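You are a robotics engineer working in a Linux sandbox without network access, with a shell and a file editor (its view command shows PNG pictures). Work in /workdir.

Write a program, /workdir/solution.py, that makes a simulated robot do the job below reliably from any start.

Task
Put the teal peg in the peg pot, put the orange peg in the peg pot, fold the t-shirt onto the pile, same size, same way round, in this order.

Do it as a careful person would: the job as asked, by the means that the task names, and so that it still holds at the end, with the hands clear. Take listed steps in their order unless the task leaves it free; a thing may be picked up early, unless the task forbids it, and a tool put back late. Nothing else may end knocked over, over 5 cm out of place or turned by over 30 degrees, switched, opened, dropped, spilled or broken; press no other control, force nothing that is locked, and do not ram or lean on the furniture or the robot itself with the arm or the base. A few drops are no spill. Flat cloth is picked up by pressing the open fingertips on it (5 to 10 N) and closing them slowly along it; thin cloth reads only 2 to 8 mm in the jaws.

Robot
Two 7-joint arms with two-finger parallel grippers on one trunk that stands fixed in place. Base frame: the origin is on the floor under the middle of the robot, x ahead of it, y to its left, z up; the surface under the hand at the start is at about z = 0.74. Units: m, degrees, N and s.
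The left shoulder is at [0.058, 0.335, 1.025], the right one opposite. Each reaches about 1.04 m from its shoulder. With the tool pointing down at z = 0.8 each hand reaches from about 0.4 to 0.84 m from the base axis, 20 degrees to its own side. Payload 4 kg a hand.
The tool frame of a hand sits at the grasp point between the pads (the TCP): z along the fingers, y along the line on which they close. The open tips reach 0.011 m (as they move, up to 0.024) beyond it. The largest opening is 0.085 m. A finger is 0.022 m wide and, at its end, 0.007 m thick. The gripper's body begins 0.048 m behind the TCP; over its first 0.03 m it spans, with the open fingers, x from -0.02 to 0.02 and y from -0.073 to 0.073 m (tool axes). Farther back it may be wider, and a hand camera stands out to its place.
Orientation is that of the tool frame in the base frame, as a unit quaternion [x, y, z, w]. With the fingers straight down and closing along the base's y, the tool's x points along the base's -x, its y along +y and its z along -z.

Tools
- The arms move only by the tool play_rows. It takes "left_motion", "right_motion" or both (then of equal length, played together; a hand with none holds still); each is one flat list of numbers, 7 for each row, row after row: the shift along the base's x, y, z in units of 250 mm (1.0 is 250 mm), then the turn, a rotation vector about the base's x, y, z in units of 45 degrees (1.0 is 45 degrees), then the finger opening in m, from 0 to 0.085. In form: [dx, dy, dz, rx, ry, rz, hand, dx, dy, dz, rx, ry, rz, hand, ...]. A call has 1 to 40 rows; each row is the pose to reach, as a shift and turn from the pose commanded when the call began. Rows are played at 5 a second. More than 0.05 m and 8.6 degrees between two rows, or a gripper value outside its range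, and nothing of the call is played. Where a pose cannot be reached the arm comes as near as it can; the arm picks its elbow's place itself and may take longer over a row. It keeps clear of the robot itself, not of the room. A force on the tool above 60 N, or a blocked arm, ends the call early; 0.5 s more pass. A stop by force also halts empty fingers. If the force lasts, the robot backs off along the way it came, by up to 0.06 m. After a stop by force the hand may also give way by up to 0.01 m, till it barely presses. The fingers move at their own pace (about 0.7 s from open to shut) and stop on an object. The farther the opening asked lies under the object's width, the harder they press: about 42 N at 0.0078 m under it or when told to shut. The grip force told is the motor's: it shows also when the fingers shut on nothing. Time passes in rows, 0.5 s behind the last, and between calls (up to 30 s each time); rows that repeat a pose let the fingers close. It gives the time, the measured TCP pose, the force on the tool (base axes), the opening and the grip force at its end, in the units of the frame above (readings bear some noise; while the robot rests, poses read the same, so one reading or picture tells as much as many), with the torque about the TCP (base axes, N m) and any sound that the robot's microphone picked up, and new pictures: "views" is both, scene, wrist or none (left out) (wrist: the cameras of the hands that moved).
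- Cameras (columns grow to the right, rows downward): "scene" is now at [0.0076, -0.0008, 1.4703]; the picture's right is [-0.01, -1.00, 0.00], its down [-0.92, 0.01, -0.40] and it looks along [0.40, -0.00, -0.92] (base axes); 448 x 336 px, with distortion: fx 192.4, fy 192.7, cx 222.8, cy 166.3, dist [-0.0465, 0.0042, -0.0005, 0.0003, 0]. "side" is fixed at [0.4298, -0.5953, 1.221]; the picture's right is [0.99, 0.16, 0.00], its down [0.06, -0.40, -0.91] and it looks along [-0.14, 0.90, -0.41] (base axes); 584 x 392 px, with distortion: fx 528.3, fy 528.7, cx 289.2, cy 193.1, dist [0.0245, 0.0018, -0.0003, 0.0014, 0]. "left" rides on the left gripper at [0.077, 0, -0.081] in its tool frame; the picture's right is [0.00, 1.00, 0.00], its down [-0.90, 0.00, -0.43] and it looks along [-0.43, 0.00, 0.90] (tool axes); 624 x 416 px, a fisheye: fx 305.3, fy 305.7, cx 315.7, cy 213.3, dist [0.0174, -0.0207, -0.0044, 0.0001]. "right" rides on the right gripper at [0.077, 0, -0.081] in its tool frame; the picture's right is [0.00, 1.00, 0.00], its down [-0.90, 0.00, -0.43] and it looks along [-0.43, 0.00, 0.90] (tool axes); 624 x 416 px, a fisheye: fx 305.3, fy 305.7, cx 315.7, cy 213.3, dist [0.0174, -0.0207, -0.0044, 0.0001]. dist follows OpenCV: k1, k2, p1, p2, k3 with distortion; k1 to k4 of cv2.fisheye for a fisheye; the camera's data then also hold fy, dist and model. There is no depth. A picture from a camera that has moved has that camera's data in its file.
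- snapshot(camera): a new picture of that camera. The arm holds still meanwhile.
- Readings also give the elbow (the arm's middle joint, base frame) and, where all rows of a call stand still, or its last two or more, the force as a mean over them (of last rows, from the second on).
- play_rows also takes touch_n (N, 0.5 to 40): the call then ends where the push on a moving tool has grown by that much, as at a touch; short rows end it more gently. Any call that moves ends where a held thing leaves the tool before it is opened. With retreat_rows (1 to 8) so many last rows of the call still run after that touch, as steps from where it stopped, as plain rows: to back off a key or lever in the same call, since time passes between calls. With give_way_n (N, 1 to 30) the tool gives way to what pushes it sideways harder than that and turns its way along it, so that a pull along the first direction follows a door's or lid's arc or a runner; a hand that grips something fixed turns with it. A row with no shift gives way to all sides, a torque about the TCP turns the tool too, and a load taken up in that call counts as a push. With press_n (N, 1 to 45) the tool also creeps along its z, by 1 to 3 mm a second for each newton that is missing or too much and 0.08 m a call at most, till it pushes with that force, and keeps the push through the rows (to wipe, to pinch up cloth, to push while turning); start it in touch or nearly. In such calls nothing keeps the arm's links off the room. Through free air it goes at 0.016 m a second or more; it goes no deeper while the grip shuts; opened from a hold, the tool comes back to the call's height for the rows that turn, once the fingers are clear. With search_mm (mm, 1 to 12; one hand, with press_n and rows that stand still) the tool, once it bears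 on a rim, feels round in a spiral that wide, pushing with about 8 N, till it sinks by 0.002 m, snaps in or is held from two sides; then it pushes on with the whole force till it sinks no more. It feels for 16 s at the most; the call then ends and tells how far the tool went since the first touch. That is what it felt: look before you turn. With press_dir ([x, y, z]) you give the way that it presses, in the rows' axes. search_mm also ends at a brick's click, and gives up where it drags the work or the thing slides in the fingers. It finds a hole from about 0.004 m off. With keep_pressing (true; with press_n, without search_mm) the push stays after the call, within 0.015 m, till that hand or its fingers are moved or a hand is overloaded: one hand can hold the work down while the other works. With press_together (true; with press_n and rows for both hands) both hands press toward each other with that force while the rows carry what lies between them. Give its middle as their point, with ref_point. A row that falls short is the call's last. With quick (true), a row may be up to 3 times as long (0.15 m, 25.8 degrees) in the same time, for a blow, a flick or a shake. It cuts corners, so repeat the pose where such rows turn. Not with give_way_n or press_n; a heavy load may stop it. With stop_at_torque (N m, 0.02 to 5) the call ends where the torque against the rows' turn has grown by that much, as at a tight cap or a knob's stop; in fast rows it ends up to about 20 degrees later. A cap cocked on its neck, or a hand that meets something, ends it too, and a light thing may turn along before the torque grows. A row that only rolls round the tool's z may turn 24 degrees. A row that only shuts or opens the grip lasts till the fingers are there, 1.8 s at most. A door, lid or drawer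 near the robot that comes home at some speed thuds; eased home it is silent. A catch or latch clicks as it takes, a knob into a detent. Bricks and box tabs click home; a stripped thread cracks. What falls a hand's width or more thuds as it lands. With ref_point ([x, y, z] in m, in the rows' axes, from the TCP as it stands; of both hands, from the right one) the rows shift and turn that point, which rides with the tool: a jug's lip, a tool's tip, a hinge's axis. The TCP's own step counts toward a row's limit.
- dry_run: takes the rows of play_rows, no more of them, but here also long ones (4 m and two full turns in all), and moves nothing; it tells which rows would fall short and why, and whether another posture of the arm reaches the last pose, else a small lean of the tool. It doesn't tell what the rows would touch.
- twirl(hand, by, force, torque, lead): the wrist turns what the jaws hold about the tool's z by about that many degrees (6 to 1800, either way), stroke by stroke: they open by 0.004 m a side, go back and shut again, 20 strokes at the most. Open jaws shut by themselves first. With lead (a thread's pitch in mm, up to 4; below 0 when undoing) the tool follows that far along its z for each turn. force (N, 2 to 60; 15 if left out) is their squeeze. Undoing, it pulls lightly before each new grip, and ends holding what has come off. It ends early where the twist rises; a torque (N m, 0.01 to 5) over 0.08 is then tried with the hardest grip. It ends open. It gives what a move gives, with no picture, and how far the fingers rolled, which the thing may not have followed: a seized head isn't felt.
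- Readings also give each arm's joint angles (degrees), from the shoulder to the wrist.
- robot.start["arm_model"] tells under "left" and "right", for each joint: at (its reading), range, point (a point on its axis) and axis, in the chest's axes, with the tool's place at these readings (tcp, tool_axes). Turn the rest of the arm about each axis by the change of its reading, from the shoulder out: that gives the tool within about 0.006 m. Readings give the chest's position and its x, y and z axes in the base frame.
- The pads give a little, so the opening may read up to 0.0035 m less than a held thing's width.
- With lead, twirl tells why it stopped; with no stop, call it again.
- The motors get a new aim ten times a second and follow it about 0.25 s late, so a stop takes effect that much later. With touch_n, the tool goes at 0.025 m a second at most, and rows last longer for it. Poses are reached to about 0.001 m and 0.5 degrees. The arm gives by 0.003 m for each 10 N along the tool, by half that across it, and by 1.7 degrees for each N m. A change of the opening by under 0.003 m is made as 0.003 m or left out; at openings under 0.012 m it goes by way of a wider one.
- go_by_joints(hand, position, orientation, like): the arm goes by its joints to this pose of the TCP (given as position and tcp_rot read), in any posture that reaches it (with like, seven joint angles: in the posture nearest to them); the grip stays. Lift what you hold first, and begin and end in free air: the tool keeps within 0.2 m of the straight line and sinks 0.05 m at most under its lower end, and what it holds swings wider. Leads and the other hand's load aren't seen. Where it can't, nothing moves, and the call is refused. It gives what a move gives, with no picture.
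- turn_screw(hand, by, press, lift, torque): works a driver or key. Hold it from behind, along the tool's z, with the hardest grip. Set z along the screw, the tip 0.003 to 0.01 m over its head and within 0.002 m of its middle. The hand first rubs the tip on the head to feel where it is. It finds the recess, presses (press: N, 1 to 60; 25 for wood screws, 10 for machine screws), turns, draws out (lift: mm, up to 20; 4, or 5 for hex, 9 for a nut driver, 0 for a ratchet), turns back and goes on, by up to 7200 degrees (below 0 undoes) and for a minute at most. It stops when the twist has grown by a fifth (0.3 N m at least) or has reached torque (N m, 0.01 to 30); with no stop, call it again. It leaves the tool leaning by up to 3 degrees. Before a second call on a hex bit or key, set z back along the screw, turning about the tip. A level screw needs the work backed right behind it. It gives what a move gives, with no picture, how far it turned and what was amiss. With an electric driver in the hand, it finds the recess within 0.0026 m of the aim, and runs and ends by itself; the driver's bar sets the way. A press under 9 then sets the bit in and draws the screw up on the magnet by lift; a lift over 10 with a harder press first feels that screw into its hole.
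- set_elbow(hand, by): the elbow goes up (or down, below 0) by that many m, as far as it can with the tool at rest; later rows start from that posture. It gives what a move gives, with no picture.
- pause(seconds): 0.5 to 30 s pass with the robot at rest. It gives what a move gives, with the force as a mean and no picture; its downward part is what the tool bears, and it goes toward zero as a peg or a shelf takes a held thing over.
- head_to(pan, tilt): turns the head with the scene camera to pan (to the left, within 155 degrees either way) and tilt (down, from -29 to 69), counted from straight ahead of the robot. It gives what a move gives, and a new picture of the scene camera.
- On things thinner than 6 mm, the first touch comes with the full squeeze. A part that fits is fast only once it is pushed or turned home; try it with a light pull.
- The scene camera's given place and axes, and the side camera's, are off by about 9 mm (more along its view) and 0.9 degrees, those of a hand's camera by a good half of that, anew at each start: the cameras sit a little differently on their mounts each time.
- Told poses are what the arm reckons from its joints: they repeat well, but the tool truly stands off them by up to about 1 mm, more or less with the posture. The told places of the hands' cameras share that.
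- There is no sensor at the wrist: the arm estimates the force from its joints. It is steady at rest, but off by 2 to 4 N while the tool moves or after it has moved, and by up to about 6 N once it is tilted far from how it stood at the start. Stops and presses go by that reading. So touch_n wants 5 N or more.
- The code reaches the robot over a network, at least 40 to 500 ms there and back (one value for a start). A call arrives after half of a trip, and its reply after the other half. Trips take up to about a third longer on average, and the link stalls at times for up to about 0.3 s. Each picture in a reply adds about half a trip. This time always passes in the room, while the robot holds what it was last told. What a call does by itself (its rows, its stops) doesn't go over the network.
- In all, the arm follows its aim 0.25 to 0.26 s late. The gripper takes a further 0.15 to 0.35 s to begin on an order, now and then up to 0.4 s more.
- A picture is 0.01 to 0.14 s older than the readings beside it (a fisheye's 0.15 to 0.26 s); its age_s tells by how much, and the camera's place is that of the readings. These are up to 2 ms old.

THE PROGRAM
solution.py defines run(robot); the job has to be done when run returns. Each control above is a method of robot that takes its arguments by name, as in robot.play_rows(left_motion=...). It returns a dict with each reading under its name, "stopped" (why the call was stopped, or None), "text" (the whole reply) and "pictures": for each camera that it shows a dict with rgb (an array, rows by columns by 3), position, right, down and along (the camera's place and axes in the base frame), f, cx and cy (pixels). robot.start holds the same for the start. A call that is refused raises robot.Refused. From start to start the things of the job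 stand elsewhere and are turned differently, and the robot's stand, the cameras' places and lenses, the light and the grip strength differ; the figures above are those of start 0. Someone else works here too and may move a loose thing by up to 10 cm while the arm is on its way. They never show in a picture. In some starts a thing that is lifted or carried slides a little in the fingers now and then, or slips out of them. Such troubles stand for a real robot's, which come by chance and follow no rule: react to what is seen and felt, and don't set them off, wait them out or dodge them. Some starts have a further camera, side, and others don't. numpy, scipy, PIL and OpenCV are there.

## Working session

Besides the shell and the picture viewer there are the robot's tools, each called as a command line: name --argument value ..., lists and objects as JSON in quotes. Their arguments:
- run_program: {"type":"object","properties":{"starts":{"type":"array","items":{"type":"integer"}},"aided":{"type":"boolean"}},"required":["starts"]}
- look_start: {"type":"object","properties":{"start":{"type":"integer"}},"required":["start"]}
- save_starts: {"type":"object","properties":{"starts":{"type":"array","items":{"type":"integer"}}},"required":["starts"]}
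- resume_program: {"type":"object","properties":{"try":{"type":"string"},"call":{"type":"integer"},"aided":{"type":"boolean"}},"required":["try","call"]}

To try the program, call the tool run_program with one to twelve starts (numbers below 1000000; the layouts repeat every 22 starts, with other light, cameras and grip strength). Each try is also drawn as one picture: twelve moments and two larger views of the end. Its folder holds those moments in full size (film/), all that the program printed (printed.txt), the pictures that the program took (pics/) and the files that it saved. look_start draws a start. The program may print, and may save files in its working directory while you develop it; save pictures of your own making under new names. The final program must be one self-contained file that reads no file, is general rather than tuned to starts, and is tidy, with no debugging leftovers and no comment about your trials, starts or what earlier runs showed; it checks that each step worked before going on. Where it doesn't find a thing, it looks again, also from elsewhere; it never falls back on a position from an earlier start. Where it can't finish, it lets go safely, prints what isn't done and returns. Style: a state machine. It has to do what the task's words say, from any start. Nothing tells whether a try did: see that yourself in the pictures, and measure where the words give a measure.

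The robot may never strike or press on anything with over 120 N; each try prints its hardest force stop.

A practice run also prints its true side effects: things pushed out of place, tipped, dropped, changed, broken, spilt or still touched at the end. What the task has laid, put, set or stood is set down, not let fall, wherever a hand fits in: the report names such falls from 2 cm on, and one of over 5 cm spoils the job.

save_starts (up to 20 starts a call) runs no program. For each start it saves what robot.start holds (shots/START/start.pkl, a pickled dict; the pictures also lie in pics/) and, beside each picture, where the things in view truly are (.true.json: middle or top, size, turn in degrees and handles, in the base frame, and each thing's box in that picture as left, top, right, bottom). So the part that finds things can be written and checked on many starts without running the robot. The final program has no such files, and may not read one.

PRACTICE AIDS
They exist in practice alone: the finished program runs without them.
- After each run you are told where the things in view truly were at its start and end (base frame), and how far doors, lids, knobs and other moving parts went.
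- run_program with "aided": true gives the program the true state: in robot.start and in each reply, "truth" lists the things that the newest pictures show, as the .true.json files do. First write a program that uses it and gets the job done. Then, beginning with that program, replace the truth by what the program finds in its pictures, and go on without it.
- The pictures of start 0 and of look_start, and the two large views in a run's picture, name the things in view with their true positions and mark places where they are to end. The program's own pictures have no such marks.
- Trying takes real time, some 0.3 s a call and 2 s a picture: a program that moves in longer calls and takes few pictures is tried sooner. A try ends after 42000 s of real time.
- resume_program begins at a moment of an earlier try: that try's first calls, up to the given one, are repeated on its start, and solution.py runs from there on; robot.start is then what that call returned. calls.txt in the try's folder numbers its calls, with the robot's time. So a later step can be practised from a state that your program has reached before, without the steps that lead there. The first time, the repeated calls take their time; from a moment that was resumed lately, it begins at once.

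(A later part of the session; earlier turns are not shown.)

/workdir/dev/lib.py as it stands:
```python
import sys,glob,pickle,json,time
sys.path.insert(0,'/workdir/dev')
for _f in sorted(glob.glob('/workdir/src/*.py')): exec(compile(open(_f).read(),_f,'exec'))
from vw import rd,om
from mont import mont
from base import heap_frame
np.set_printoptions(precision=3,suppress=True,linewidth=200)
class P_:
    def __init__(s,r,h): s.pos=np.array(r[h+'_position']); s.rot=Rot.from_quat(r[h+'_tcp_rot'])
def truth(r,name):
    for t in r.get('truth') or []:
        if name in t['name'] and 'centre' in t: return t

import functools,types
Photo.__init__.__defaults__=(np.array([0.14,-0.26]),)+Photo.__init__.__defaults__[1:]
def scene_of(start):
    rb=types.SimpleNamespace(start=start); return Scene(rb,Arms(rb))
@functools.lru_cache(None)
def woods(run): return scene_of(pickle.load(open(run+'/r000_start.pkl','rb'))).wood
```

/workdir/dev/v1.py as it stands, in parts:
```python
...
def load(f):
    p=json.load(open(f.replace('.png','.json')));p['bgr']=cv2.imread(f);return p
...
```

```bash
cd /workdir && cat src/50_handling.py src/40_scene.py
```

```text
# ---------------------------------------------------------------- handling

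PEG_OPENING, PEG_TIPS = 0.036, TABLE + 0.008
PINCH_OPENING, PINCH_FORCE = 0.03, 8.0
SCOOP_OPENING, SCOOP_BITE, SCOOP_LEAN, SCOOP_ROLL = 0.05, 0.04, 10, 12
ANY_CLOTH, TWO_LAYERS, FOUR_LAYERS, ALL_LAYERS = 0.0003, 0.0012, 0.0028, 0.005
HANDS_APART = 0.13


@dataclass(frozen=True, eq=False)
class Grip:
    """An open pose on cloth, and the way from there into the cloth.

    A scooping hand goes that way while it shuts, and leans that way by `roll` degrees:
    its inner finger stays in place, so that it doesn't drag the cloth.
    """
    pose: Pose
    inward: np.ndarray
    scoops: bool = False
    roll: float = 0.0

    @property
    def taken(self):
        """The point of the cloth that will hang from the shut jaws."""
        return self.pose.tips[:2] + self.inward * self.pose.grip / 2

    def scooping(self):
        return replace(self, scoops=True)

    def shut(self, pose):
        """Where the hand ends that begins to shut at this pose."""
        if not self.scoops:
            return pose.but(grip=0.0)
        sink = max(abs(pose.rot.apply([0, pose.grip / 2, 0])[2]) - 0.001, 0)
        point = pose.tips + at(self.inward * pose.grip / 2, -sink)
        return Pose.bringing(TIPS, point, pose.yaw, pose.lean + self.inward * self.roll, 0.0)

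    def deeper(self):
        return replace(self, pose=self.pose.but(grip=self.pose.grip + 0.005).moved(at(self.inward * 0.005, 0)))


class Handling:
    """What the hands do to pegs and cloth."""

    def __init__(self, arms, scene):
        self.arms, self.scene = arms, scene

    def holds_peg(self, hand):
        return self.arms.is_shut(hand) and 0.008 < self.arms.width(hand) < 0.028

    def take_peg(self, hand, peg):
        """Grips a peg across, where the fingers have most room beside the pot, and lifts it.

        Gives the peg's middle in the tool frame, or None if the hand is empty.
        """
        arms = self.arms
        finger = PEG_OPENING / 2 + 2 * FINGER_THICKNESS
        ahead, left = np.meshgrid([-FINGER_WIDTH / 2, 0, FINGER_WIDTH / 2], [-finger, finger])

        def merit(shift):
            return min(self.scene.pot.distance(peg.frame.point(ahead + shift, left)).min(), 0.008) - 0.1 * abs(shift)

        point = at(peg.frame.point(max(np.linspace(-0.02, 0.02, 21), key=merit), 0), PEG_TIPS)
        outward = arms.easy_yaw(hand, point) + 25 * SIDE[hand]
        grip = arms.standing(hand, point, arms.yaw_closing(hand, point, peg.frame.angle + 90, outward), PEG_OPENING)
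        if arms.move(arms.raised(0.1, {hand: grip}), arms.raised(0.03, {hand: grip})):
            if arms.move({hand: grip}, step=0.01, touch_n=12) or arms.pose[hand].pos[2] < grip.pos[2] + 0.003:
                arms.move({hand: grip.but(grip=0.0)})
        if not self.holds_peg(hand):
            self.let_go({hand: PEG_OPENING})
            return None
        middle = grip.rot.inv().apply(at(peg.centre, PEG_MIDDLE) - grip.pos)
        arms.move(arms.raised(0.1, {hand: arms.pose[hand]}))
        return middle if self.holds_peg(hand) else None

    def set_peg(self, hand, middle, taken):
        """Sets the held peg, whose middle is given in the tool frame, down in the freer half of the pot."""
        arms, pot = self.arms, self.scene.pot
        place = max((pot.frame.point(ahead, 0) for ahead in (0.02, -0.02)),
                    key=lambda place: min([np.linalg.norm(place - other) for other in taken], default=0))
        yaw = arms.yaw_closing(hand, place, pot.frame.angle, arms.easy_yaw(hand, place))
        floor = arms.reaching(hand, at(place, POT_FLOOR + 0.008), yaw, 0.0, arms.pose[hand].lean, middle)
        if not (arms.move(arms.raised(0.09, {hand: floor}), arms.raised(0.05, {hand: floor})) and self.holds_peg(hand)):
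            return False
        arms.move({hand: floor.moved(UP * -0.008)}, step=0.01, touch_n=8)
        if arms.pose[hand].pos[2] > floor.pos[2] + 0.016:
            arms.move(arms.raised(0.09, {hand: floor}))
            return False
        self.let_go({hand: arms.width(hand) + 0.009})
        return True

    def let_go(self, openings):
        opened = {hand: self.arms.pose[hand].but(grip=opening) for hand, opening in openings.items()}
        self.arms.move(opened)
        self.arms.move(self.arms.raised(0.1, opened))

    def put_down(self):
        """Lowers whatever the hands still hold till it lies, and lets go of it."""
        arms = self.arms
        shut = {hand: pose for hand, pose in arms.pose.items() if arms.is_shut(hand)}
        if shut:
            arms.move({hand: pose.moved(UP * min(self.scene.level(pose.tips[:2]) + 0.01 - pose.tips[2], 0))
                       for hand, pose in shut.items()}, touch_n=10)
            self.let_go({hand: PEG_OPENING for hand in shut})

    def holds_cloth(self, hand, least=ANY_CLOTH):
        return self.arms.is_shut(hand) and self.arms.width(hand) > least

    def at_edge(self, hand, edge, bite, like=None, lean=UPRIGHT, opening=PINCH_OPENING):
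        """The grip that closes across an edge; `edge` is a frame on it that looks into the cloth."""
        point = edge.point(bite - opening / 2, 0)
        yaw = self.arms.yaw_closing(hand, point, edge.angle, like)
        pose = self.arms.standing(hand, at(point, self.scene.level(edge.origin) - 0.001), yaw, opening, lean)
        return Grip(pose, unit(edge.angle + wrap(pose.yaw + 90 - edge.angle, 180)))

    def around_edge(self, hand, edge, level):
        """The grip that takes all layers of a thick edge; it leans so that its outer finger is the lower."""
        point = edge.point(SCOOP_BITE - SCOOP_OPENING / 2, 0)
        yaw = self.arms.yaw_closing(hand, point, edge.angle)
        corners = [[x * FINGER_WIDTH / 2, y * (SCOOP_OPENING / 2 + FINGER_THICKNESS), tip_reach(SCOOP_OPENING)]
                   for x in (-1, 1) for y in (-1, 1)]
        for sideways in sorted(range(-50, 51, 2), key=abs):
            pose = Pose(at(point, level), yaw, edge.ahead * SCOOP_LEAN + edge.left * sideways, SCOOP_OPENING)
            tips = pose.rot.apply(corners)
            grip = Grip(pose.moved(at(-tips.mean(axis=0), -tips[:, 2].min() - 0.001)), edge.ahead, True, SCOOP_ROLL)
            if self.arms.reaches(hand, grip.pose) and self.arms.reaches(hand, grip.shut(grip.pose)):
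                return grip
        raise Stuck(f"the {hand} hand can't reach {np.round(point, 2)}")

    def has_room(self, grips):
        """Whether the hands stay clear of each other, and their fingers of the pot."""
        poses = [grip.pose for grip in grips.values()]
        bodies = [pose.tips - np.outer([0.08, 0.2, 0.33], pose.fingers) for pose in poses]
        if len(bodies) > 1 and np.linalg.norm(bodies[0][:, None] - bodies[1], axis=-1).min() < HANDS_APART:
            return False
        fingers = [pose.tips + pose.rot.apply([x * FINGER_WIDTH / 2, y * (pose.grip / 2 + 0.02), -z * 0.045])
                   for pose in poses for x in (-1, 1) for y in (-1, 0, 1) for z in (0, 1)]
        return self.scene.pot.distance(np.array(fingers)[:, :2]).min() > 0.002

    def pinch(self, grips, approach=0.11, wanted=TWO_LAYERS):
        """Presses the open fingertips on the cloth and shuts them, and gives the grips as they were made.

        A hand that gets too little tries farther in, and is then content with less.
        """
        arms, grips = self.arms, dict(grips)
        poses = {hand: grip.pose for hand, grip in grips.items()}
        if not (self.has_room(grips) and arms.move(arms.raised(approach, poses), arms.raised(0.03, poses))):
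            raise Slipped
        idle = {hand: arms.push(hand) for hand in poses}
        for least in (wanted, 0.8 * wanted, 0.6 * wanted):
            arms.move(arms.raised(0.006, poses), poses)
            pressing = {hand: pose.moved(UP * 0.0003 * max(arms.push(hand) - idle[hand] - PINCH_FORCE, -6))
                        for hand, pose in poses.items()}
            shut = {hand: grips[hand].shut(pose) for hand, pose in pressing.items()}
            settling = [shut, shut] if any(grip.scoops for grip in grips.values()) else []
            arms.move(pressing, shut, *settling, step=0.003)
            empty = [hand for hand in poses if not self.holds_cloth(hand, least)]
            if not empty:
                return grips
            grips.update({hand: grips[hand].deeper() for hand in empty})
            poses = {hand: grips[hand].pose for hand in empty}
            arms.move({hand: arms.pose[hand].moved(UP * 0.008) for hand in empty}, arms.raised(0.015, poses))
        self.let_go({hand: PINCH_OPENING for hand in grips})
        raise Slipped

    def carry(self, *stations, step=0.045):
        """Takes pinched cloth through stations, and checks that it is still held at the last."""
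        if not (self.arms.move(*stations, step=step) and all(self.holds_cloth(hand) for hand in stations[-1])):
            raise Slipped

    def swing(self, ends, height):
        """Folds: takes pinched edges over in flat arcs, which leave the cloth slack, to these poses."""
        def on_arc(hand, phase):
            start, end = self.arms.pose[hand], ends[hand]
            pose = start.toward(end, (1 - math.cos(phase)) / 2)
            rise = height * np.linalg.norm(end.tips - start.tips) / 2 * math.sin(phase)
            return self.arms.reaching(hand, pose.tips + UP * rise, pose.yaw, 0.0, pose.lean)

        phases = np.linspace(0, math.pi, 7)[1:-1]
        self.carry(*[{hand: on_arc(hand, phase) for hand in ends} for phase in phases], ends, step=0.04)

    def release(self, sweeps):
        """Opens, and sweeps the edges that stood up in the jaws flat by these level shifts."""
        lifted, opened, swept = {}, {}, {}
        for hand, sweep in sweeps.items():
            pose = self.arms.pose[hand]
            lifted[hand] = pose = pose.moved(UP * abs(pose.rot.apply([0, PINCH_OPENING / 2, 0])[2]))
            opened[hand] = pose.but(grip=PINCH_OPENING)
            swept[hand] = self.arms.reaching(hand, pose.tips + sweep, pose.yaw, PINCH_OPENING, pose.lean)
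        self.arms.move(lifted, opened, swept, self.arms.raised(0.05, swept))


# ---------------------------------------------------------------- looking about

CAMERA = np.array([0.077, 0.0, -0.081])
# Lines of sight in the tool frame: through the middle of what the fingers leave clear, and between their tips.
CLEAR_SIGHT, PAST_FINGERTIPS = Rot.from_euler("y", [[-10], [-40]], degrees=True).apply(UP)


class Scene:
    """Looks for the things with the head and the hands, and keeps where they were last seen."""

    def __init__(self, robot, arms):
        self.robot, self.arms = robot, arms
        under_hands = (arms.pose["left"].pos + arms.pose["right"].pos)[:2] / 2
        table = level_grid(under_hands + 0.15 * unit(heading(under_hands)), 0.28, 45, TABLE)
        self.wood = {camera: Photo(robot.start["pictures"][camera]).wood_tint(table)
                     for camera in ("scene", *HANDS)}
        self.offset = both(lambda hand: np.zeros(3))
        self.clarity = both(lambda hand: 0.15)
        self.table = self.pot = self.mat = self.pile = None
        self.roughly = {}
        self.photos = []

    def photo(self, hand):
        """The hand's newest picture; its fingertips serve to correct the camera's place."""
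        picture, pose = self.arms.reading["pictures"][hand], self.arms.measured(hand)
        opening = min(self.arms.width(hand), OPEN)
        if opening > 0.035 and self.clarity[hand] < 0.3:
            offset, clarity = mount_offset(picture, pose, opening)
            if clarity > self.clarity[hand]:
                self.offset[hand], self.clarity[hand] = offset, clarity
        fingertips = pose.pos + pose.rot.apply([FINGER_WIDTH / 2, 0, tip_reach(opening)])
        return Photo(picture, self.wood[hand], self.offset[hand], fingertips)

    def viewpoint(self, hand, point, distance, yaw=None, grip=OPEN, sight=CLEAR_SIGHT):
        """The pose whose camera has point at that distance along a line of sight."""
        yaw = self.arms.easy_yaw(hand, point) if yaw is None else yaw
        return self.arms.reaching(hand, point, yaw, grip, carried=CAMERA + distance * sight)

    def look(self, poses):
        """Rises to these poses and gives their pictures."""
        arms = self.arms
        if not arms.move(arms.rising(poses, 0.92), poses, poses, views="wrist") and not arms.reading["pictures"]:
            arms.move({hand: arms.pose[hand] for hand in poses}, views="wrist")
        self.photos = [self.photo(hand) for hand in poses]
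        return self.photos

    def calibrate(self, hand):
        """Shows a hand's camera its fingertips against the middle of the table, till they stand out clearly."""
        self.arms.make_way_for(hand)
        for ahead in (0.0, 0.1, -0.1):
            point = at(self.table.frame.point(ahead, 0), TABLE)
            with suppress(Stuck):
                self.look({hand: self.viewpoint(hand, point, 0.3, sight=PAST_FINGERTIPS)})
            if self.clarity[hand] > 0.25:
                break

    def head_photo(self, pan, tilt):
        return Photo(self.robot.head_to(pan=pan, tilt=tilt)["pictures"]["scene"], self.wood["scene"])

    def overview(self):
        """With the arms at rest, notes roughly where everything is."""
        self.arms.rest(*HANDS)
        self.table = self.table or find_table(Photo(self.robot.start["pictures"]["scene"], self.wood["scene"]))
        for pan in (heading(self.table.centre) if self.table else 0, 0, 40, -40):
            photo = self.head_photo(pan, 52)
            table = find_table(photo)
            if table:
                break
        else:
            raise Stuck("no table is in sight")
        self.table = table
        pile = spot(photo, "blue", PILE_SIDE, table, 0.01)
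        beside = pile and pile.tightest_box()
        found = {"pile": pile, "pot": spot(photo, "red", POT_RIM, table, 0.004, beside),
                 "mat": find_mat(photo, table), "shirt": spot(photo, "yellow", TABLE + 0.02, table, 0.01),
                 "teal": spot(photo, "teal", PEG_MIDDLE, table, 0.0001, beside),
                 "orange": spot(photo, "orange", PEG_MIDDLE, table, 0.0001, beside)}
        self.roughly.update({name: outline.centre for name, outline in found.items() if outline})

    def search(self, name, height, distance, find, hand=None, grip=OPEN):
        """Looks closely where a thing was last seen; failing that, with the head and by the other things."""
        for attempt in range(3):
            if attempt:
                self.overview()
            names = [name, "pot", "mat", "shirt"] if attempt or name not in self.roughly else [name]
            for place in [self.roughly[other] for other in dict.fromkeys(names) if other in self.roughly]:
                thing = self.close_in(hand or self.arms.nearest(place), name, at(place, height), distance, find, grip)
                if thing:
                    return thing
        raise Stuck(f"the {name} can't be found")

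    def close_in(self, hand, name, point, distance, find, grip=OPEN):
        """Finds a thing about point, if need be from higher up, and measures it from straight above."""
        self.arms.make_way_for(hand)
        farther = 0.0
        for _ in range(4):
            photo, = self.look({hand: self.viewpoint(hand, point, distance + farther, grip=grip)})
            thing = find(photo)
            if thing:
                self.roughly[name] = thing.centre
                if not farther and np.linalg.norm(thing.centre - point[:2]) < 0.3 * distance:
                    break
                point, farther = at(thing.centre, point[2]), 0.0
            elif farther:
                break
            else:
                farther = 0.14
        return thing

    def peg(self, colour, hand):
        return self.search(colour, PEG_MIDDLE, 0.24, lambda photo: find_peg(photo, colour, self.table), hand)

    def look_at_pot(self, hand=None, grip=OPEN):
        self.pot = self.search("pot", POT_RIM, 0.26, lambda photo: find_pot(photo, self.table, self.pile), hand, grip)

    def pegs_in_pot(self):
        """Where the pegs that are in the pot lie, by their colours."""
        self.look_at_pot()
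        found = {colour: spot(self.photos[0], colour, POT_FLOOR + 0.008, self.pot, 0.0002) for colour in PEGS}
        return {colour: outline.centre for colour, outline in found.items() if outline}

    def look_at_mat(self):
        """The mat under the pot is no obstacle, but a step that spoils a pinch."""
        place = self.roughly.get("mat", self.pot.centre)
        self.mat = self.close_in(self.arms.nearest(place), "mat", at(place, MAT_TOP), 0.36,
                                 lambda photo: find_mat(photo, self.table)) or self.pot

    def look_at_pile(self):
        self.pile = self.search("pile", PILE_TOP, 0.36, lambda photo: find_pile(photo, self.table))

    def heap(self):
        def find(photo):
            outline = find_shirt([photo], photo.ground([[photo.data["cx"], photo.data["cy"] * 0.6]], TABLE)[0], CLOTH)
            return outline if outline and not outline.hidden.any() else None
        return self.search("shirt", CLOTH, 0.36, find)

    def spread(self, frame, length):
        """The shirt that lies about `length` long in that frame; each hand looks at its own side of it."""
        for farther in (0.0, 0.06, 0.06):
            centre = frame.point(length / 2, 0)
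            photos = self.look(both(lambda hand: self.viewpoint(
                hand, at(frame.point(length / 2, SIDE[hand] * 0.135), CLOTH), 0.36 + farther,
                frame.angle + 180 + 90 * SIDE[hand])))
            outline = find_shirt(photos, centre, CLOTH) or self.heap()
            self.roughly["shirt"] = outline.centre
            if not outline.hidden.any():
                break
            frame = Frame(frame.origin + outline.centre - centre, frame.angle)
        return Spread(outline, frame)

    def print_shows(self, outline):
        """Whether the newest pictures show the print, which is on the shirt's front, within that outline."""
        return any(patch.area > 0.0001 and outline.holds(patch.centre)
                   for photo in self.photos for patch in photo.outlines("blue", CLOTH, trim=3))

    def on_pile(self):
        """The outline of the folded shirt, seen from above the pile."""
        hand = self.arms.nearest(self.pile.centre)
        self.arms.make_way_for(hand)
        photos = self.look({hand: self.viewpoint(hand, at(self.pile.centre, PILE_TOP), 0.38)})
        return find_shirt(photos, self.pile.centre, PILE_TOP + 0.012)

    def level(self, point):
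        """The height of what cloth lies on at point."""
        for box, top in ((self.pile, PILE_TOP), (self.mat, MAT_TOP)):
            if box and box.distance(point) < 0:
                return top
        return TABLE

    def lane(self, room):
        """The frame, looking away from the robot, that best leaves room for discs (ahead, left, radius)."""
        room = np.array([(ahead, share * left, radius)
                         for ahead, left, radius in room for share in np.linspace(-1, 1, 6)])
        ahead, left = np.meshgrid(np.arange(0.03, 0.3, 0.01) - self.table.length / 2, np.arange(-0.4, 0.4, 0.005))
        origins = self.table.frame.point(ahead.ravel(), left.ravel())
        lanes = []
        for turn in range(-15, 16, 3):
            angle = self.table.frame.angle + turn
            points = origins[:, None] + Frame(np.zeros(2), angle).point(room[:, 0], room[:, 1])
            gap = np.minimum(self.pot.distance(points), self.pile.distance(points) - PILE_BOARD) - room[:, 2]
            reach = np.max([np.linalg.norm(points - self.arms.shoulder[hand][:2], axis=-1) for hand in HANDS], axis=0)
            cost = (400 * np.maximum(0.03 - gap, 0).max(axis=1) ** 2
                    + 2.0 * np.maximum(0.02 - self.mat.distance(points), 0).max(axis=1)
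                    + 10 * np.maximum(self.table.distance(points) + 0.02, 0).max(axis=1)
                    + 10 * np.maximum(NEAREST_WORK - origins[:, 0], 0)
                    + reach.max(axis=1) + 0.006 * abs(turn))
            lanes.append((cost.min(), Frame(origins[cost.argmin()], angle)))
        return min(lanes, key=lambda lane: lane[0])[1]
```

```bash
cd /workdir && cat src/20_vision.py src/30_things.py; cat dev/ev.py
```

```text
# ---------------------------------------------------------------- pictures

TABLE = 0.74

# A tint is log(red / green) and log(blue / green). Wood has about this one, give or take a camera's cast.
WOOD, FAIR_CAST = np.array([0.14, -0.26]), 0.2

# Colours by their tints, counted from that of the table's wood.
COLOURS = {
    "wood": lambda r, b: (abs(r) < 0.075) & (abs(b) < 0.09),
    "yellow": lambda r, b: (b < -0.24) & (r > -0.2) & (r < 0.06 - 0.2 * b),
    "orange": lambda r, b: (b < -0.14) & (r > 0.08 - 0.25 * b) & (r < 0.32 - 0.6 * b),
    "red": lambda r, b: (r > 0.3) & (b > 0.1),
    "teal": lambda r, b: (r < -0.5) & (b > 0.12) & (b < 0.2 - 0.25 * r),
    "blue": lambda r, b: (r < -0.3) & (b > 0.42) & (r > -0.9),
    "slate": lambda r, b: (abs(r + 0.27) < 0.08) & (abs(b - 0.36) < 0.07),
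}


@dataclass(frozen=True, eq=False)
class Frame:
    """Level axes: `ahead` points along the angle and `left` a quarter turn further."""
    origin: np.ndarray
    angle: float

    @property
    def ahead(self):
        return unit(self.angle)

    @property
    def left(self):
        return unit(self.angle + 90)

    def point(self, ahead, left):
        return self.origin + np.multiply.outer(ahead, self.ahead) + np.multiply.outer(left, self.left)

    def local(self, points):
        return (np.asarray(points) - self.origin) @ np.array([self.ahead, self.left]).T


@dataclass(frozen=True, eq=False)
class Box:
    """A level rectangle, whose length lies along its frame."""
    frame: Frame
    length: float
    width: float

    @property
    def centre(self):
        return self.frame.origin

    def distance(self, points):
        """How far points lie outside it; below zero for those inside."""
        beyond = abs(self.frame.local(points)) - [self.length / 2, self.width / 2]
        return np.linalg.norm(np.maximum(beyond, 0), axis=-1) + np.minimum(beyond.max(axis=-1), 0)


class Outline:
    """The closed border of a patch in the base frame, as evenly spaced points."""
    SPACING = 0.001

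    def __init__(self, points, hidden):
        ring = np.vstack([points, points[:1]])
        way = np.concatenate([[0], np.cumsum(np.linalg.norm(np.diff(ring, axis=0), axis=1))])
        steps = np.linspace(0, way[-1], max(8, int(way[-1] / self.SPACING)), endpoint=False)
        self.points = np.stack([np.interp(steps, way, ring[:, k]) for k in (0, 1)], -1)
        self.hidden = np.interp(steps, way[:-1], hidden) > 0.5
        self.polygon = self.points.astype(np.float32)
        moments = cv2.moments(self.polygon * 1000)
        self.area = moments["m00"] / 1e6
        self.centre = np.array([moments["m10"], moments["m01"]]) / max(moments["m00"], 1e-9) / 1000

    def holds(self, point):
        return cv2.pointPolygonTest(self.polygon, (float(point[0]), float(point[1])), False) > 0

    def box(self, angle):
        """The box around it that lies along angle."""
        frame = Frame(self.centre, angle)
        local = frame.local(self.points)
        low, high = local.min(axis=0), local.max(axis=0)
        return Box(Frame(frame.point(*(low + high) / 2), angle), *(high - low))

    def tightest_box(self):
        angle = cv2.minAreaRect(self.polygon)[2]
        return max(self.box(angle), self.box(angle + 90), key=lambda box: box.length)

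    def long_axis(self):
        moments = cv2.moments(cv2.convexHull(self.polygon * 1000))
        return math.degrees(math.atan2(2 * moments["mu11"], moments["mu20"] - moments["mu02"])) / 2


class Photo:
    """A picture and its camera.

    wood is about the tint in which this camera shows the table. offset corrects the
    camera's place, in the picture's axes. From the row that shows the point
    `fingertips` downward, a hand's picture counts as hidden.
    """

    def __init__(self, picture, wood=WOOD, offset=np.zeros(3), fingertips=None):
        self.data = picture
        self.axes = np.array([picture["right"], picture["down"], picture["along"]], float)
        self.position = np.array(picture["position"]) + offset @ self.axes
        self.rgb = cv2.GaussianBlur(picture["rgb"].astype(np.float32), (0, 0), 0.7)
        logs = np.log(self.rgb + 4)
        self.raw_tint = logs[..., [0, 2]] - logs[..., [1]]
        self.bright = self.rgb[..., 1] > 70
        for spread in (0.08, 0.06, 0.05):
            near = (np.linalg.norm(self.raw_tint - wood, axis=-1) < spread) & self.bright
            if near.sum() > 500:
                wood = np.median(self.raw_tint[near], axis=0)
        self.tint = np.moveaxis(self.raw_tint - wood, -1, 0)
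        self.lit = self.rgb.max(axis=-1) > 40
        rows, columns = np.indices(self.lit.shape)
        self.clear = np.ones_like(self.lit)
        if fingertips is not None:
            self.clear = ((np.hypot(columns - picture["cx"], rows - picture["cy"]) < 1.03 * picture["f"])
                          & (rows < self.project(fingertips)[1] - 5))

    def project(self, points):
        """The pixels at which points of the base frame show."""
        x, y, z = np.moveaxis((np.asarray(points, float) - self.position) @ self.axes.T, -1, 0)
        k = self.data["dist"]
        if self.data["model"] == "fisheye":
            radius = np.hypot(x, y) + 1e-12
            angle = np.minimum(np.arctan2(radius, z), 1.5)
            scale = angle * np.polyval([*k[::-1], 1], angle ** 2) / radius
            u, v = x * scale, y * scale
        else:
            x, y = x / np.maximum(z, 1e-3), y / np.maximum(z, 1e-3)
            square = np.minimum(x * x + y * y, 4.0)
            scale = np.polyval([k[4], k[1], k[0], 1], square)
            u = x * scale + 2 * k[2] * x * y + k[3] * (square + 2 * x * x)
            v = y * scale + 2 * k[3] * x * y + k[2] * (square + 2 * y * y)
        return np.stack([self.data["f"] * u + self.data["cx"], self.data["fy"] * v + self.data["cy"]], -1)

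    def ground(self, pixels, height):
        """Where the lines of sight through pixels meet the level plane at that height."""
        data = self.data
        lens = np.array([[data["f"], 0, data["cx"]], [0, data["fy"], data["cy"]], [0, 0, 1]], float)
        undistort = cv2.fisheye.undistortPoints if data["model"] == "fisheye" else cv2.undistortPoints
        flat = undistort(np.asarray(pixels, float).reshape(-1, 1, 2), lens, np.array(data["dist"], float))[:, 0]
        rays = np.column_stack([np.clip(flat, -10, 10), np.ones(len(flat))]) @ self.axes
        return self.position[:2] + rays[:, :2] * ((height - self.position[2]) / np.minimum(rays[:, 2:], -0.2))

    def mask(self, *colours):
        return self.lit & np.any([COLOURS[colour](*self.tint) for colour in colours], axis=0)

    def outlines(self, colour, height, join=3, trim=1):
        """The patches of a colour, laid on the level plane at that height; the largest first."""
        mask = cv2.morphologyEx((self.mask(colour) & self.clear).astype(np.uint8), cv2.MORPH_CLOSE, disc(join))
        mask = cv2.morphologyEx(mask, cv2.MORPH_OPEN, disc(trim))
        return trace(mask, self.clear, lambda pixels: self.ground(pixels, height))

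    def sample(self, layer, points):
        pixels = self.project(points).astype(np.float32)
        return cv2.remap(layer.astype(np.float32), pixels[..., 0], pixels[..., 1], cv2.INTER_LINEAR)

    def shows(self, mask, points):
        return self.sample(mask, points) > 0.5

    def wood_tint(self, points):
        """The commonest tint at these points; one that lies far from that of wood counts less."""
        tints = np.vstack([WOOD, self.sample(self.raw_tint, points)[self.shows(self.bright, points)]])
        alike = np.linalg.norm(tints[:, None] - tints[::5], axis=-1) < 0.04
        votes = alike.sum(axis=0) / (1 + ((tints[::5] - WOOD) ** 2).sum(axis=1) / FAIR_CAST ** 2)
        return np.median(tints[alike[:, votes.argmax()]], axis=0)


def level_grid(centre, half, count, height):
    """A square of points about centre; the rows run along x."""
    steps = np.linspace(-half, half, count)
    x, y = np.meshgrid(centre[0] + steps, centre[1] + steps)
    return np.dstack([x, y, np.full_like(x, height)])


def trace(mask, clear, to_ground):
    """The outlines of a mask's patches; where they border on what isn't clear, they are hidden."""
    blind = cv2.dilate((~clear).astype(np.uint8), disc(5), borderType=cv2.BORDER_CONSTANT, borderValue=1)
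    fine = cv2.resize(mask.astype(np.uint8) * 255, None, fx=3, fy=3, interpolation=cv2.INTER_LINEAR) > 100
    found = []
    for border in cv2.findContours(fine.astype(np.uint8), cv2.RETR_EXTERNAL, cv2.CHAIN_APPROX_NONE)[0]:
        if len(border) >= 16:
            columns, rows = border[:, 0].T
            cells = ndimage.gaussian_filter1d((border[:, 0] - 1) / 3, 2, axis=0, mode="wrap")
            found.append(Outline(to_ground(cells), blind[rows // 3, columns // 3]))
    return sorted(found, key=lambda outline: -outline.area)


def disc(size):
    return cv2.getStructuringElement(cv2.MORPH_ELLIPSE, (size, size))


def mount_offset(picture, pose, opening):
    """How far a hand's camera sits from its told place, judged by the fingertips that it shows.

    Also gives how clearly the faintest edge of the fingertips stands out from what lies behind.
    """
    photo = Photo(picture)
    tip, front = tip_reach(opening), FINGER_WIDTH / 2
    edges = []
    for side in (1, -1):
        inner, outer = side * opening / 2, side * (opening / 2 + FINGER_THICKNESS)
        corners = np.array([[front, outer, tip - 0.008], [front, outer, tip], [front, inner, tip],
                            [-front, inner, tip], [-front, inner, tip - 0.015]])[::side]
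        edges += [np.linspace(a, b, 8)[1:-1] for a, b in zip(corners, corners[1:])]
    points = pose.pos + pose.rot.apply(np.concatenate(edges)).reshape(len(edges), -1, 3)
    along = np.diff(photo.project(points[:, [0, -1]]), axis=1)
    outward = along[..., ::-1] * [-1, 1] / np.linalg.norm(along, axis=-1, keepdims=True)
    light = np.log(photo.rgb[..., 0] + 30)

    def contrast(offsets, gap):
        pixels = photo.project(points - (offsets @ photo.axes)[..., None, None, :])
        outside, inside = (ndimage.map_coordinates(light, np.moveaxis((pixels + s * outward)[..., ::-1], -1, 0),
                                                   order=1, mode="nearest") for s in (gap, -gap))
        return np.clip(outside - inside, -0.4, 0.6).mean(axis=-1)

    best = np.zeros(3)
    for span, count, gap in ((0.016, 33, 3.0), (0.002, 11, 2.0), (0.0006, 7, 1.2)):
        steps = np.linspace(-span, span, count)
        offsets = best + np.stack(np.meshgrid(steps, steps, steps), -1).reshape(-1, 3)
        best = offsets[contrast(offsets, gap).mean(axis=-1).argmax()]
    return best, contrast(best, 3.0).min()


# ---------------------------------------------------------------- the things on the table

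PEGS = ("teal", "orange")
CLOTH = TABLE + 0.004
NEAREST_WORK = 0.31
PEG_LENGTH, PEG_WIDTH, PEG_MIDDLE = 0.076, 0.022, TABLE + 0.013
POT_FLOOR, POT_RIM = TABLE + 0.010, TABLE + 0.046
MAT_TOP = TABLE + 0.006
PILE_SIDE, PILE_TOP = TABLE + 0.042, TABLE + 0.051
PILE_BOARD = 0.02


def find_table(photo):
    """The table's top; its frame looks from the front edge to the back."""
    patches = photo.outlines("wood", TABLE, join=3, trim=7)
    if not patches or patches[0].area < 0.25:
        return None
    hull = cv2.convexHull(patches[0].polygon)[:, 0].astype(float)
    ring = cv2.approxPolyDP(hull.astype(np.float32), 0.012, True)[:, 0].astype(float)
    sides = [(a, b) for a, b in zip(ring, np.roll(ring, -1, axis=0))
             if unit(heading(b - a) + 90) @ a > 0]
    if not sides:
        return None
    a, b = max(sides, key=lambda side: np.linalg.norm(side[1] - side[0]))
    return patches[0].box(heading(b - a) + 90)


def patches_in(photo, colour, height, region, but=None, **shaping):
    """The patches of a colour whose middles lie in one box and well clear of another."""
    return [outline for outline in photo.outlines(colour, height, **shaping)
            if region.distance(outline.centre) < 0 and (but is None or but.distance(outline.centre) > 0.03)]


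def spot(photo, colour, height, region, least_area, but=None):
    patches = patches_in(photo, colour, height, region, but)
    return patches[0] if patches and patches[0].area > least_area else None


def find_peg(photo, colour, table):
    for outline in patches_in(photo, colour, PEG_MIDDLE, table, join=7, trim=2):
        box = outline.box(outline.long_axis())
        if not outline.hidden.any() and abs(box.length - PEG_LENGTH) < 0.016 and 0.012 < box.width < 0.04:
            return box
    return None


def find_pot(photo, table, pile):
    outline = spot(photo, "red", POT_RIM, table, 0.006, pile)
    return outline.tightest_box() if outline and not outline.hidden.any() else None


def find_mat(photo, table):
    patches = patches_in(photo, "slate", MAT_TOP, table, join=3, trim=5)
    return patches[0].tightest_box() if patches and patches[0].area > 0.004 else None


def find_pile(photo, table):
    """The pile's top shirt; its frame looks toward the collar, which lies away from the print."""
    outline = spot(photo, "blue", PILE_SIDE, table, 0.02)
    if outline is None or outline.hidden.any():
        return None
    box = outline.tightest_box()
    prints = [patch for patch in photo.outlines("red", PILE_TOP) if box.distance(patch.centre) < -0.02]
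    if not prints:
        return None
    turn = 180 if box.frame.local(prints[0].centre)[0] > 0 else 0
    return Box(Frame(box.centre, wrap(box.frame.angle + turn)), box.length, box.width)


def find_shirt(photos, centre, height):
    """The outline of the yellow cloth about centre, from pictures that may each show a part of it."""
    cell, half = 0.0015, 260
    points = level_grid(centre, half * cell, 2 * half + 1, height)
    clear = np.array([photo.shows(photo.clear, points) for photo in photos])
    yellow = np.array([photo.shows(photo.mask("yellow"), points) for photo in photos]) & clear
    mask = (yellow.any(axis=0) & (yellow | ~clear).all(axis=0)).astype(np.uint8)
    mask = cv2.morphologyEx(cv2.morphologyEx(mask, cv2.MORPH_CLOSE, disc(5)), cv2.MORPH_OPEN, disc(3))
    found = trace(mask, clear.any(axis=0), lambda cells: centre + (cells - half) * cell)
    return found[0] if found and found[0].area > 0.01 else None


def farthest_corners(outline, across):
    """Where to grip the two corners that lie farthest apart, best along `across`."""
    hull = cv2.convexHull(outline.polygon, returnPoints=False)[:, 0]
    points = outline.points[hull]
    inward = ndimage.uniform_filter1d(outline.points, 81, axis=0, mode="wrap")[hull] - points
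    sharpness = np.linalg.norm(inward, axis=1)
    spans = points[:, None] - points
    score = np.linalg.norm(spans, axis=-1) + 0.15 * spans @ across + 0.7 * (sharpness[:, None] + sharpness)
    pair = np.unravel_index(score.argmax(), score.shape)
    return {hand: beside_corner(outline, hull[index], inward[index]) for hand, index in zip(HANDS, pair)}


def beside_corner(outline, index, inward):
    """A frame on the straighter edge of a corner of the cloth, a little way from it, that looks into the cloth."""
    corner = outline.points[index]
    edges = [outline.points.take(index + way * np.arange(8, 80), axis=0, mode="wrap") for way in (1, -1)]
    edge = min(edges, key=lambda edge: np.linalg.svd(edge - edge.mean(axis=0), compute_uv=False)[1])[:50]
    line = Frame(edge.mean(axis=0), heading(edge[25:].mean(axis=0) - edge[:25].mean(axis=0)))
    return Frame(line.point(line.local(corner)[0] + 0.023, 0), line.angle + 90 * np.sign(line.left @ inward))


class Spread:
    """Cloth that lies spread out, measured in a frame that looks along it from its near end."""

    def __init__(self, outline, frame):
        self.outline = outline
        self.frame = Frame(frame.point(frame.local(outline.points)[:, 0].min(), 0), frame.angle)
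        self.local = self.frame.local(outline.points)
        self.length, self.span = np.ptp(self.local, axis=0)

    def extreme(self, way, ahead=(-1, 1), left=(-1, 1)):
        """The point (ahead, left) that lies farthest along `way` within those bounds."""
        inside = ((self.local >= [ahead[0], left[0]]) & (self.local <= [ahead[1], left[1]])).all(axis=1)
        return self.local[np.where(inside, self.local @ way, self.local @ way - 10).argmax()]

    def side(self, sign, ahead):
        """How far out the left (+1) or right (-1) edge lies at that distance from the near end."""
        return sign * self.extreme([0, sign], ahead=(ahead - 0.003, ahead + 0.003))[1]

    def end(self, sign, left):
        """Where the far (+1) or near (-1) end lies at that distance from the middle line."""
        return self.extreme([sign, 0], left=(left - 0.003, left + 0.003))[0]

    def beyond(self, ahead):
        """The part of it that lies farther than that from the near end."""
        kept = self.local[:, 0] > ahead
        return Spread(Outline(self.outline.points[kept], self.outline.hidden[kept]), self.frame)

    def centred(self, first, last):
        """Measured anew from the line midway between its sides, taken over that share of its length."""
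        spread = self
        for _ in range(2):
            ahead = np.linspace(first, last, 15) * spread.length
            middle = [(spread.side(1, a) - spread.side(-1, a)) / 2 for a in ahead]
            slope = np.clip(stats.siegelslopes(middle, ahead)[0], -0.15, 0.15)
            offset = np.median(middle - slope * ahead)
            frame = Frame(spread.frame.point(0, offset), spread.frame.angle + math.degrees(math.atan(slope)))
            spread = Spread(self.outline, frame)
        return spread

    @cached_property
    def collar(self):
        """How far to the left the collar lies, or None if its two corners don't stand out from the near end."""
        lefts = np.arange(-0.13, 0.13, 0.002)
        ends = [self.end(-1, left) for left in lefts]
        probes = np.array([-0.023, -0.004, 0, 0.004, 0.021])

        def standing_out(middle, half):
            corners = []
            for sign in (1, -1):
                inside, *corner, outside = np.interp(middle + sign * (half + probes), lefts, ends)
                corners.append((inside + outside) / 2 - min(corner))
            return (min(corners) + np.mean(corners)) / 2

        score, middle = max((standing_out(middle, half), middle)
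                            for middle in np.arange(-0.04, 0.04, 0.001) for half in (0.045, 0.051, 0.057, 0.063))
        return middle if score > 0.0063 else None

    @property
    def neck(self):
        return self.collar or 0.0

    def shoulders_out(self):
        """Whether both shoulders slope away from the neck no more than they are cut to."""
        return all(self.end(-1, self.neck + left) < 0.08 for left in (0.115, -0.115))

    def shoulder(self, sign, distance):
        """The frame that looks into the cloth from the left (+1) or right (-1) shoulder, that far from the neck."""
        neck = np.array([self.end(-1, self.neck), self.neck])
        spokes = self.local - neck
        spoke = spokes[(abs(np.linalg.norm(spokes, axis=1) - distance) + (sign * spokes[:, 1] < 0)).argmin()]
        return Frame(self.frame.point(*neck + spoke), self.frame.angle + heading(spoke) - sign * 83)

    def through_neck(self):
        """Measured anew from the line that runs from the collar through the middle of the body."""
        neck, belly = self.frame.point(0, self.neck), self.frame.point(0.8 * self.length, 0)
        return Spread(self.outline, Frame(neck, self.frame.angle + wrap(heading(belly - neck) - self.frame.angle)))

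    def flank(self, sign, ahead, turn):
        """The frame on the left (+1) or right (-1) edge, that far from the near end and turned that far inward."""
        return Frame(self.frame.point(ahead, sign * self.side(sign, ahead)), self.frame.angle - sign * turn)

    def edge(self, sign, through, skew=0):
        """The frame that looks in from the left (+1) or right (-1) edge, along a line through a point."""
        turned = Spread(self.outline, Frame(through, self.frame.angle + skew))
        ahead = turned.frame.local(through)[0]
        return Frame(turned.frame.point(ahead, sign * turned.side(sign, ahead)), turned.frame.angle - 90 * sign)

    def width(self, first, last):
        ahead = np.linspace(first, last, 15) * self.length
        return np.median([self.side(1, a) + self.side(-1, a) for a in ahead])
# evaluation from pics/ alone: ev.py BATCH [starts] cols [stages]
import sys,os; sys.path.insert(0,'/workdir/dev')
from lib import *
MOUNT=np.array([[0,1,0],[-.9028,0,-.4301],[-.4301,0,.9028]])
def pic(f):
    d=json.load(open(f[:-4]+'.json')); d['rgb']=cv2.imread(f)[...,::-1].copy(); return d
def pose_of(d):
    A=np.array([d['right'],d['down'],d['along']]); R=Rot.from_matrix(A.T@MOUNT); return types.SimpleNamespace(rot=R,pos=np.array(d['position'])-R.apply(CAMERA))
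class Run:
    def __init__(s,b,n):
        s.dir=f'/workdir/runs/{b}_start{n}'; s.looks={}
        for f in sorted(glob.glob(s.dir+'/pics/*.png')):
            k,c=os.path.basename(f)[:-4].split('_')
            if c in HANDS: s.looks.setdefault(int(k),{})[c]=f
        P={h:pic(s.looks[0][h]) for h in HANDS}; u=np.mean([pose_of(P[h]).pos for h in HANDS],0)[:2]; g=level_grid(u+.15*unit(heading(u)),.28,45,TABLE)
        s.wood={h:Photo(P[h]).wood_tint(g) for h in HANDS}; s.off={}
        for h in HANDS:
            c=[]
            for k in [k for k in s.looks if h in s.looks[k]][:6]:
                d=pic(s.looks[k][h]); c.append(mount_offset(d,pose_of(d),.085))
                if c[-1][1]>.3: break
            s.off[h]=max(c,key=lambda t:t[1])[0] if c else np.zeros(3)
    def photos(s,k):
        out=[]
        for h,f in s.looks[k].items():
            d=pic(f); p=pose_of(d); out.append(Photo(d,s.wood[h],s.off[h],p.pos+p.rot.apply([.011,0,tip_reach(.085)])))
        return out
def view(phs,fr,z,half,res):
    a,l=np.meshgrid(np.arange(half,-half,-res),np.arange(half,-half,-res),indexing='ij'); P3=np.dstack([fr.point(a,l),np.full_like(a,z)])
    im=np.zeros(a.shape+(3,),np.uint8); best=np.full(a.shape,9.)
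    for ph in phs:
        uv=ph.project(P3).astype(np.float32); I=cv2.remap(np.ascontiguousarray(ph.data['rgb'][...,::-1]),uv[...,0],uv[...,1],cv2.INTER_CUBIC)
        d=np.linalg.norm(P3[...,:2]-ph.position[:2],axis=-1)+3*~ph.shows(ph.clear,P3); k=d<best; im[k]=I[k]; best[k]=d[k]
    return im,lambda q:np.round(np.stack([half-np.asarray(q)[...,1],half-np.asarray(q)[...,0]],-1)/res).astype(np.int32)
ANY=Box(Frame(np.zeros(2),0),9,9); mm=lambda v:np.round(np.array(v)*1000).astype(int).tolist()
if __name__=='__main__':
  ims=[];lab=[]; mode=sys.argv[4] if len(sys.argv)>4 else 'end'
  for n in eval(sys.argv[2]):
    R=Run(sys.argv[1],n); two=[k for k in R.looks if k and len(R.looks[k])==2]
    if mode!='end':
        for k in (two if mode=='all' else [two[i] for i in eval(mode)]):
            phs=R.photos(k); c=np.mean([p.ground([[p.data['cx'],p.data['cy']*.6]],TABLE)[0] for p in phs],0); o=find_shirt(phs,c,CLOTH); c=o.centre if o else c
            ims.append(view(phs,Frame(c,0),.746,.28,.00175)[0]); lab.append(f'{n} {k}')
        continue
    pile=None; ends=[]
    for k in [k for k in R.looks if k>two[-1] and 'right' in R.looks[k]]:
        phs=R.photos(k); o=pile and find_shirt(phs,pile.centre,PILE_TOP+.012)
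        if o and pile.distance(o.centre)<0: ends.append((k,phs,o))
        else: pile=find_pile(phs[0],ANY) or pile
    if not ends: print(n,'not on the pile'); continue
    for k,phs,o in ends:
        b=o.box(pile.frame.angle); L=pile.frame.local(o.points); lo,hi=L.min(0),L.max(0); h=np.array([pile.length,pile.width])/2
        print(n,'looks',len(two),'pile',mm(2*h),'size',mm([b.length,b.width]),'overhang back/collar',mm([-lo[0]-h[0],hi[0]-h[0]]),'right/left',mm([-lo[1]-h[1],hi[1]-h[1]]),'fill',round(o.area/b.length/b.width,2))
    im,px=view(phs,pile.frame,.803,.16,.001); cv2.polylines(im,[px(np.array([[1,1],[1,-1],[-1,-1],[-1,1]])*h)],True,(255,0,0),1); ims.append(im); lab.append(f'{n}')
  cv2.imwrite('/workdir/tmp/a.png',mont(ims,int(sys.argv[3]),lab))
```

```bash
cd /workdir && cat dev/sf.py && python dev/sf.py 029 2>&1 | head -120
```

```text
# truth: how the other hem corner and the held corner move in the side folds
import sys; sys.path.insert(0,'/workdir/dev')
from lib import *
import re
for f in sorted(glob.glob(f'/workdir/runs/{sys.argv[1]}_start*/log.txt')):
    st=None; T={}; fr=None; W={}
    for l in open(f):
        if l.startswith('== '): st=l[3:].strip()
        m=re.search(r"TRUE own (.*) neck (\[.*?\]) open .* top (\S+) corners (.*)",l)
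        if m: T.setdefault(st,[]).append([np.array(eval(g)) for g in m.groups()])
        m=re.match(r' +spread (\{.*\})',l)
        if m and st=='fold_left_side': d=eval(m.group(1)); fr=Frame(np.array(d['origin']),d['angle'])
        if "PINCH {'tag': 'fold_" in l: W.setdefault(st,[]).extend(round(h[3]*1e3,1) for h in eval(l.split('PINCH')[1])['hands'].values())
    if 'fold_right_side' not in T: continue
    n=int(f.split('start')[1].split('/')[0]); S=[T['smooth_out'][-1]]+T['fold_left_side']+T['fold_right_side']
    H=np.array([fr.local(s[0][:2,:2])[:,1] for s in S])*1000; k=H[0].argmax()
    print(n,'L%d'%(n%22),'x %.2f'%fr.origin[0],'left corner',H[:,k].round().astype(int),'right corner',H[:,1-k].round().astype(int),W['fold_left_side'][1],W['fold_right_side'][1])
440 L0 x 0.31 left corner [162  27   5   6  13] right corner [-147 -148 -147  -44  -17] 2.1 2.4
442 L2 x 0.32 left corner [161  41   1   1   9] right corner [-138 -134 -134  -52  -26] 3.1 3.6
443 L3 x 0.31 left corner [156  33  -2   0  21] right corner [-153 -152 -152  -35  -10] 1.9 3.1
447 L7 x 0.33 left corner [152  31   3   3  27] right corner [-151 -151 -151  -33    1] 2.3 2.3
449 L9 x 0.38 left corner [152  45  -8  -5  34] right corner [-139 -139 -147  -29   15] 3.1 2.4
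450 L10 x 0.41 left corner [147  27   0   4  24] right corner [-146 -143 -149  -37   -2] 2.1 2.3
452 L12 x 0.45 left corner [159  32   8  14  41] right corner [-151 -151 -146  -41    2] 2.0 2.4
453 L13 x 0.34 left corner [149  48  -8  -7   5] right corner [-135 -136 -136  -41  -23] 2.8 2.4
457 L17 x 0.39 left corner [159  41  -2   0  30] right corner [-147 -147 -153  -52    0] 4.5 4.5
460 L20 x 0.41 left corner [162  38   1   2  43] right corner [-143 -143 -144  -40    7] 2.3 2.1
461 L21 x 0.38 left corner [156  39  11  12  23] right corner [-151 -146 -146  -50  -13] 3.5 2.9
```

```bash
cd /workdir && ls -d runs/*start212 runs/*start14 runs/*start36 runs/*start58 runs/*start80 runs/*start102 2>/dev/null; for d in runs/*start212; do ls $d; cat $d/printed.txt | tail -5; done; ls; ls dev; ls shots | head -50
```

```text
runs/015_start14
runs/018_start14
runs/024_start212
calls.txt
film
film.png
pics
printed.txt
solution.py
Giving up: the right hand can't reach [0.82 0.34 0.74]
Not done: the t-shirt isn't folded neatly on the pile
dev
old
pics
runs
shots
solution.py
src
start0
tmp
across.py
allpics.py
base.py
big.py
bites.py
build.sh
cache.py
cal.py
cal2.py
collect.py
comp.py
cross.py
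dbg.py
e1.py
e2.py
e3.py
ed.py
ends.py
ev.py
exp.py
fake.py
fake2.py
fake2_old.py
fake3.py
fakeres.py
fan.py
fin.py
final.py
flat.py
flat2.py
folds.py
folds2.py
foot.py
hmap.py
kin.py
leans.py
lib.py
looks.py
mont.py
neck.py
neck3.py
nudge.py
pegs_only.py
pins.py
plan.py
prepost.py
ready.py
reg.py
reg2.py
scoops.py
seq.py
sf.py
shear.py
shrink.py
sides.py
sleeves.py
strips.py
tables.py
tables2.py
tints.py
tints2.py
tops.py
tops0.py
v1.py
v2.py
v3.py
var.py
vis.py
vw.py
xf.py
xf2.py
xf3.py
xgrip.py
0
1
10
1000
1001
1002
1003
1004
1005
1006
1007
1008
1009
1010
1011
1012
1013
1014
1015
1016
1017
1018
1019
11
12
13
14
15
16
17
18
19
2
20
21
22
228
23
24
25
26
27
28
29
3
30
31
32
33
34
```

```bash
cd /workdir && ls shots/14 shots/14/pics && python - <<'E'
import json,glob
for f in sorted(glob.glob('shots/14/pics/*scene*.true.json')):
    print(json.dumps(json.load(open(f)))[:1800])
E
python - <<'E'
import cv2,glob,numpy as np
fs=sorted(glob.glob('/workdir/runs/024_start212/pics/*scene*.png'))
print(fs)
im=cv2.imread(fs[-1]); cv2.imwrite('/workdir/tmp/a.png',cv2.resize(im,None,fx=2.2,fy=2.2,interpolation=cv2.INTER_CUBIC))
E
```

```text
shots/14:
pics
start.pkl

shots/14/pics:
000_left.json
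000_left.png
000_left.true.json
000_right.json
000_right.png
000_right.true.json
000_scene.json
000_scene.png
000_scene.true.json
000_side.json
000_side.png
000_side.true.json
{"time_s": 0.0, "things": [{"name": "teal peg", "centre": [0.43, 0.447, 0.753], "size": [0.076, 0.022, 0.017], "yaw": 78.0, "tilt": 10, "foot_top_z": [0.739, 0.767], "box": [175, 179, 188, 191]}, {"name": "peg pot", "top": [0.586, 0.529, 0.75], "size": [0.11, 0.09], "yaw": 120.0}, {"name": "orange peg", "centre": [0.506, 0.477, 0.754], "size": [0.076, 0.022, 0.017], "yaw": 118.0, "tilt": 0, "foot_top_z": [0.746, 0.763], "box": [177, 169, 194, 174]}, {"name": "yellow t-shirt", "centre": [0.724, 0.354, 0.775], "corners": [[0.683, 0.274, 0.742], [0.837, 0.325, 0.751], [0.757, 0.463, 0.741], [0.618, 0.399, 0.742]], "top_z": 0.858, "own_corners": [[0.697, 0.317, 0.743], [0.73, 0.342, 0.741], [0.808, 0.337, 0.741], [0.636, 0.411, 0.741]], "lies_open": 0.2, "neck": [0.751, 0.403, 0.746], "box": [209, 137, 246, 170]}, {"name": "peg mat", "centre": [0.522, 0.543, 0.743], "size": [0.14, 0.24, 0.006], "yaw": -58.0, "tilt": 0, "foot_top_z": [0.74, 0.746], "box": [160, 150, 192, 187]}, {"name": "peg pot", "centre": [0.586, 0.529, 0.766], "size": [0.12, 0.1, 0.04], "yaw": 120.0, "tilt": 0, "foot_top_z": [0.746, 0.786], "box": [173, 147, 199, 165]}]}
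['/workdir/runs/024_start212/pics/000_scene.png', '/workdir/runs/024_start212/pics/006_scene.png']
```

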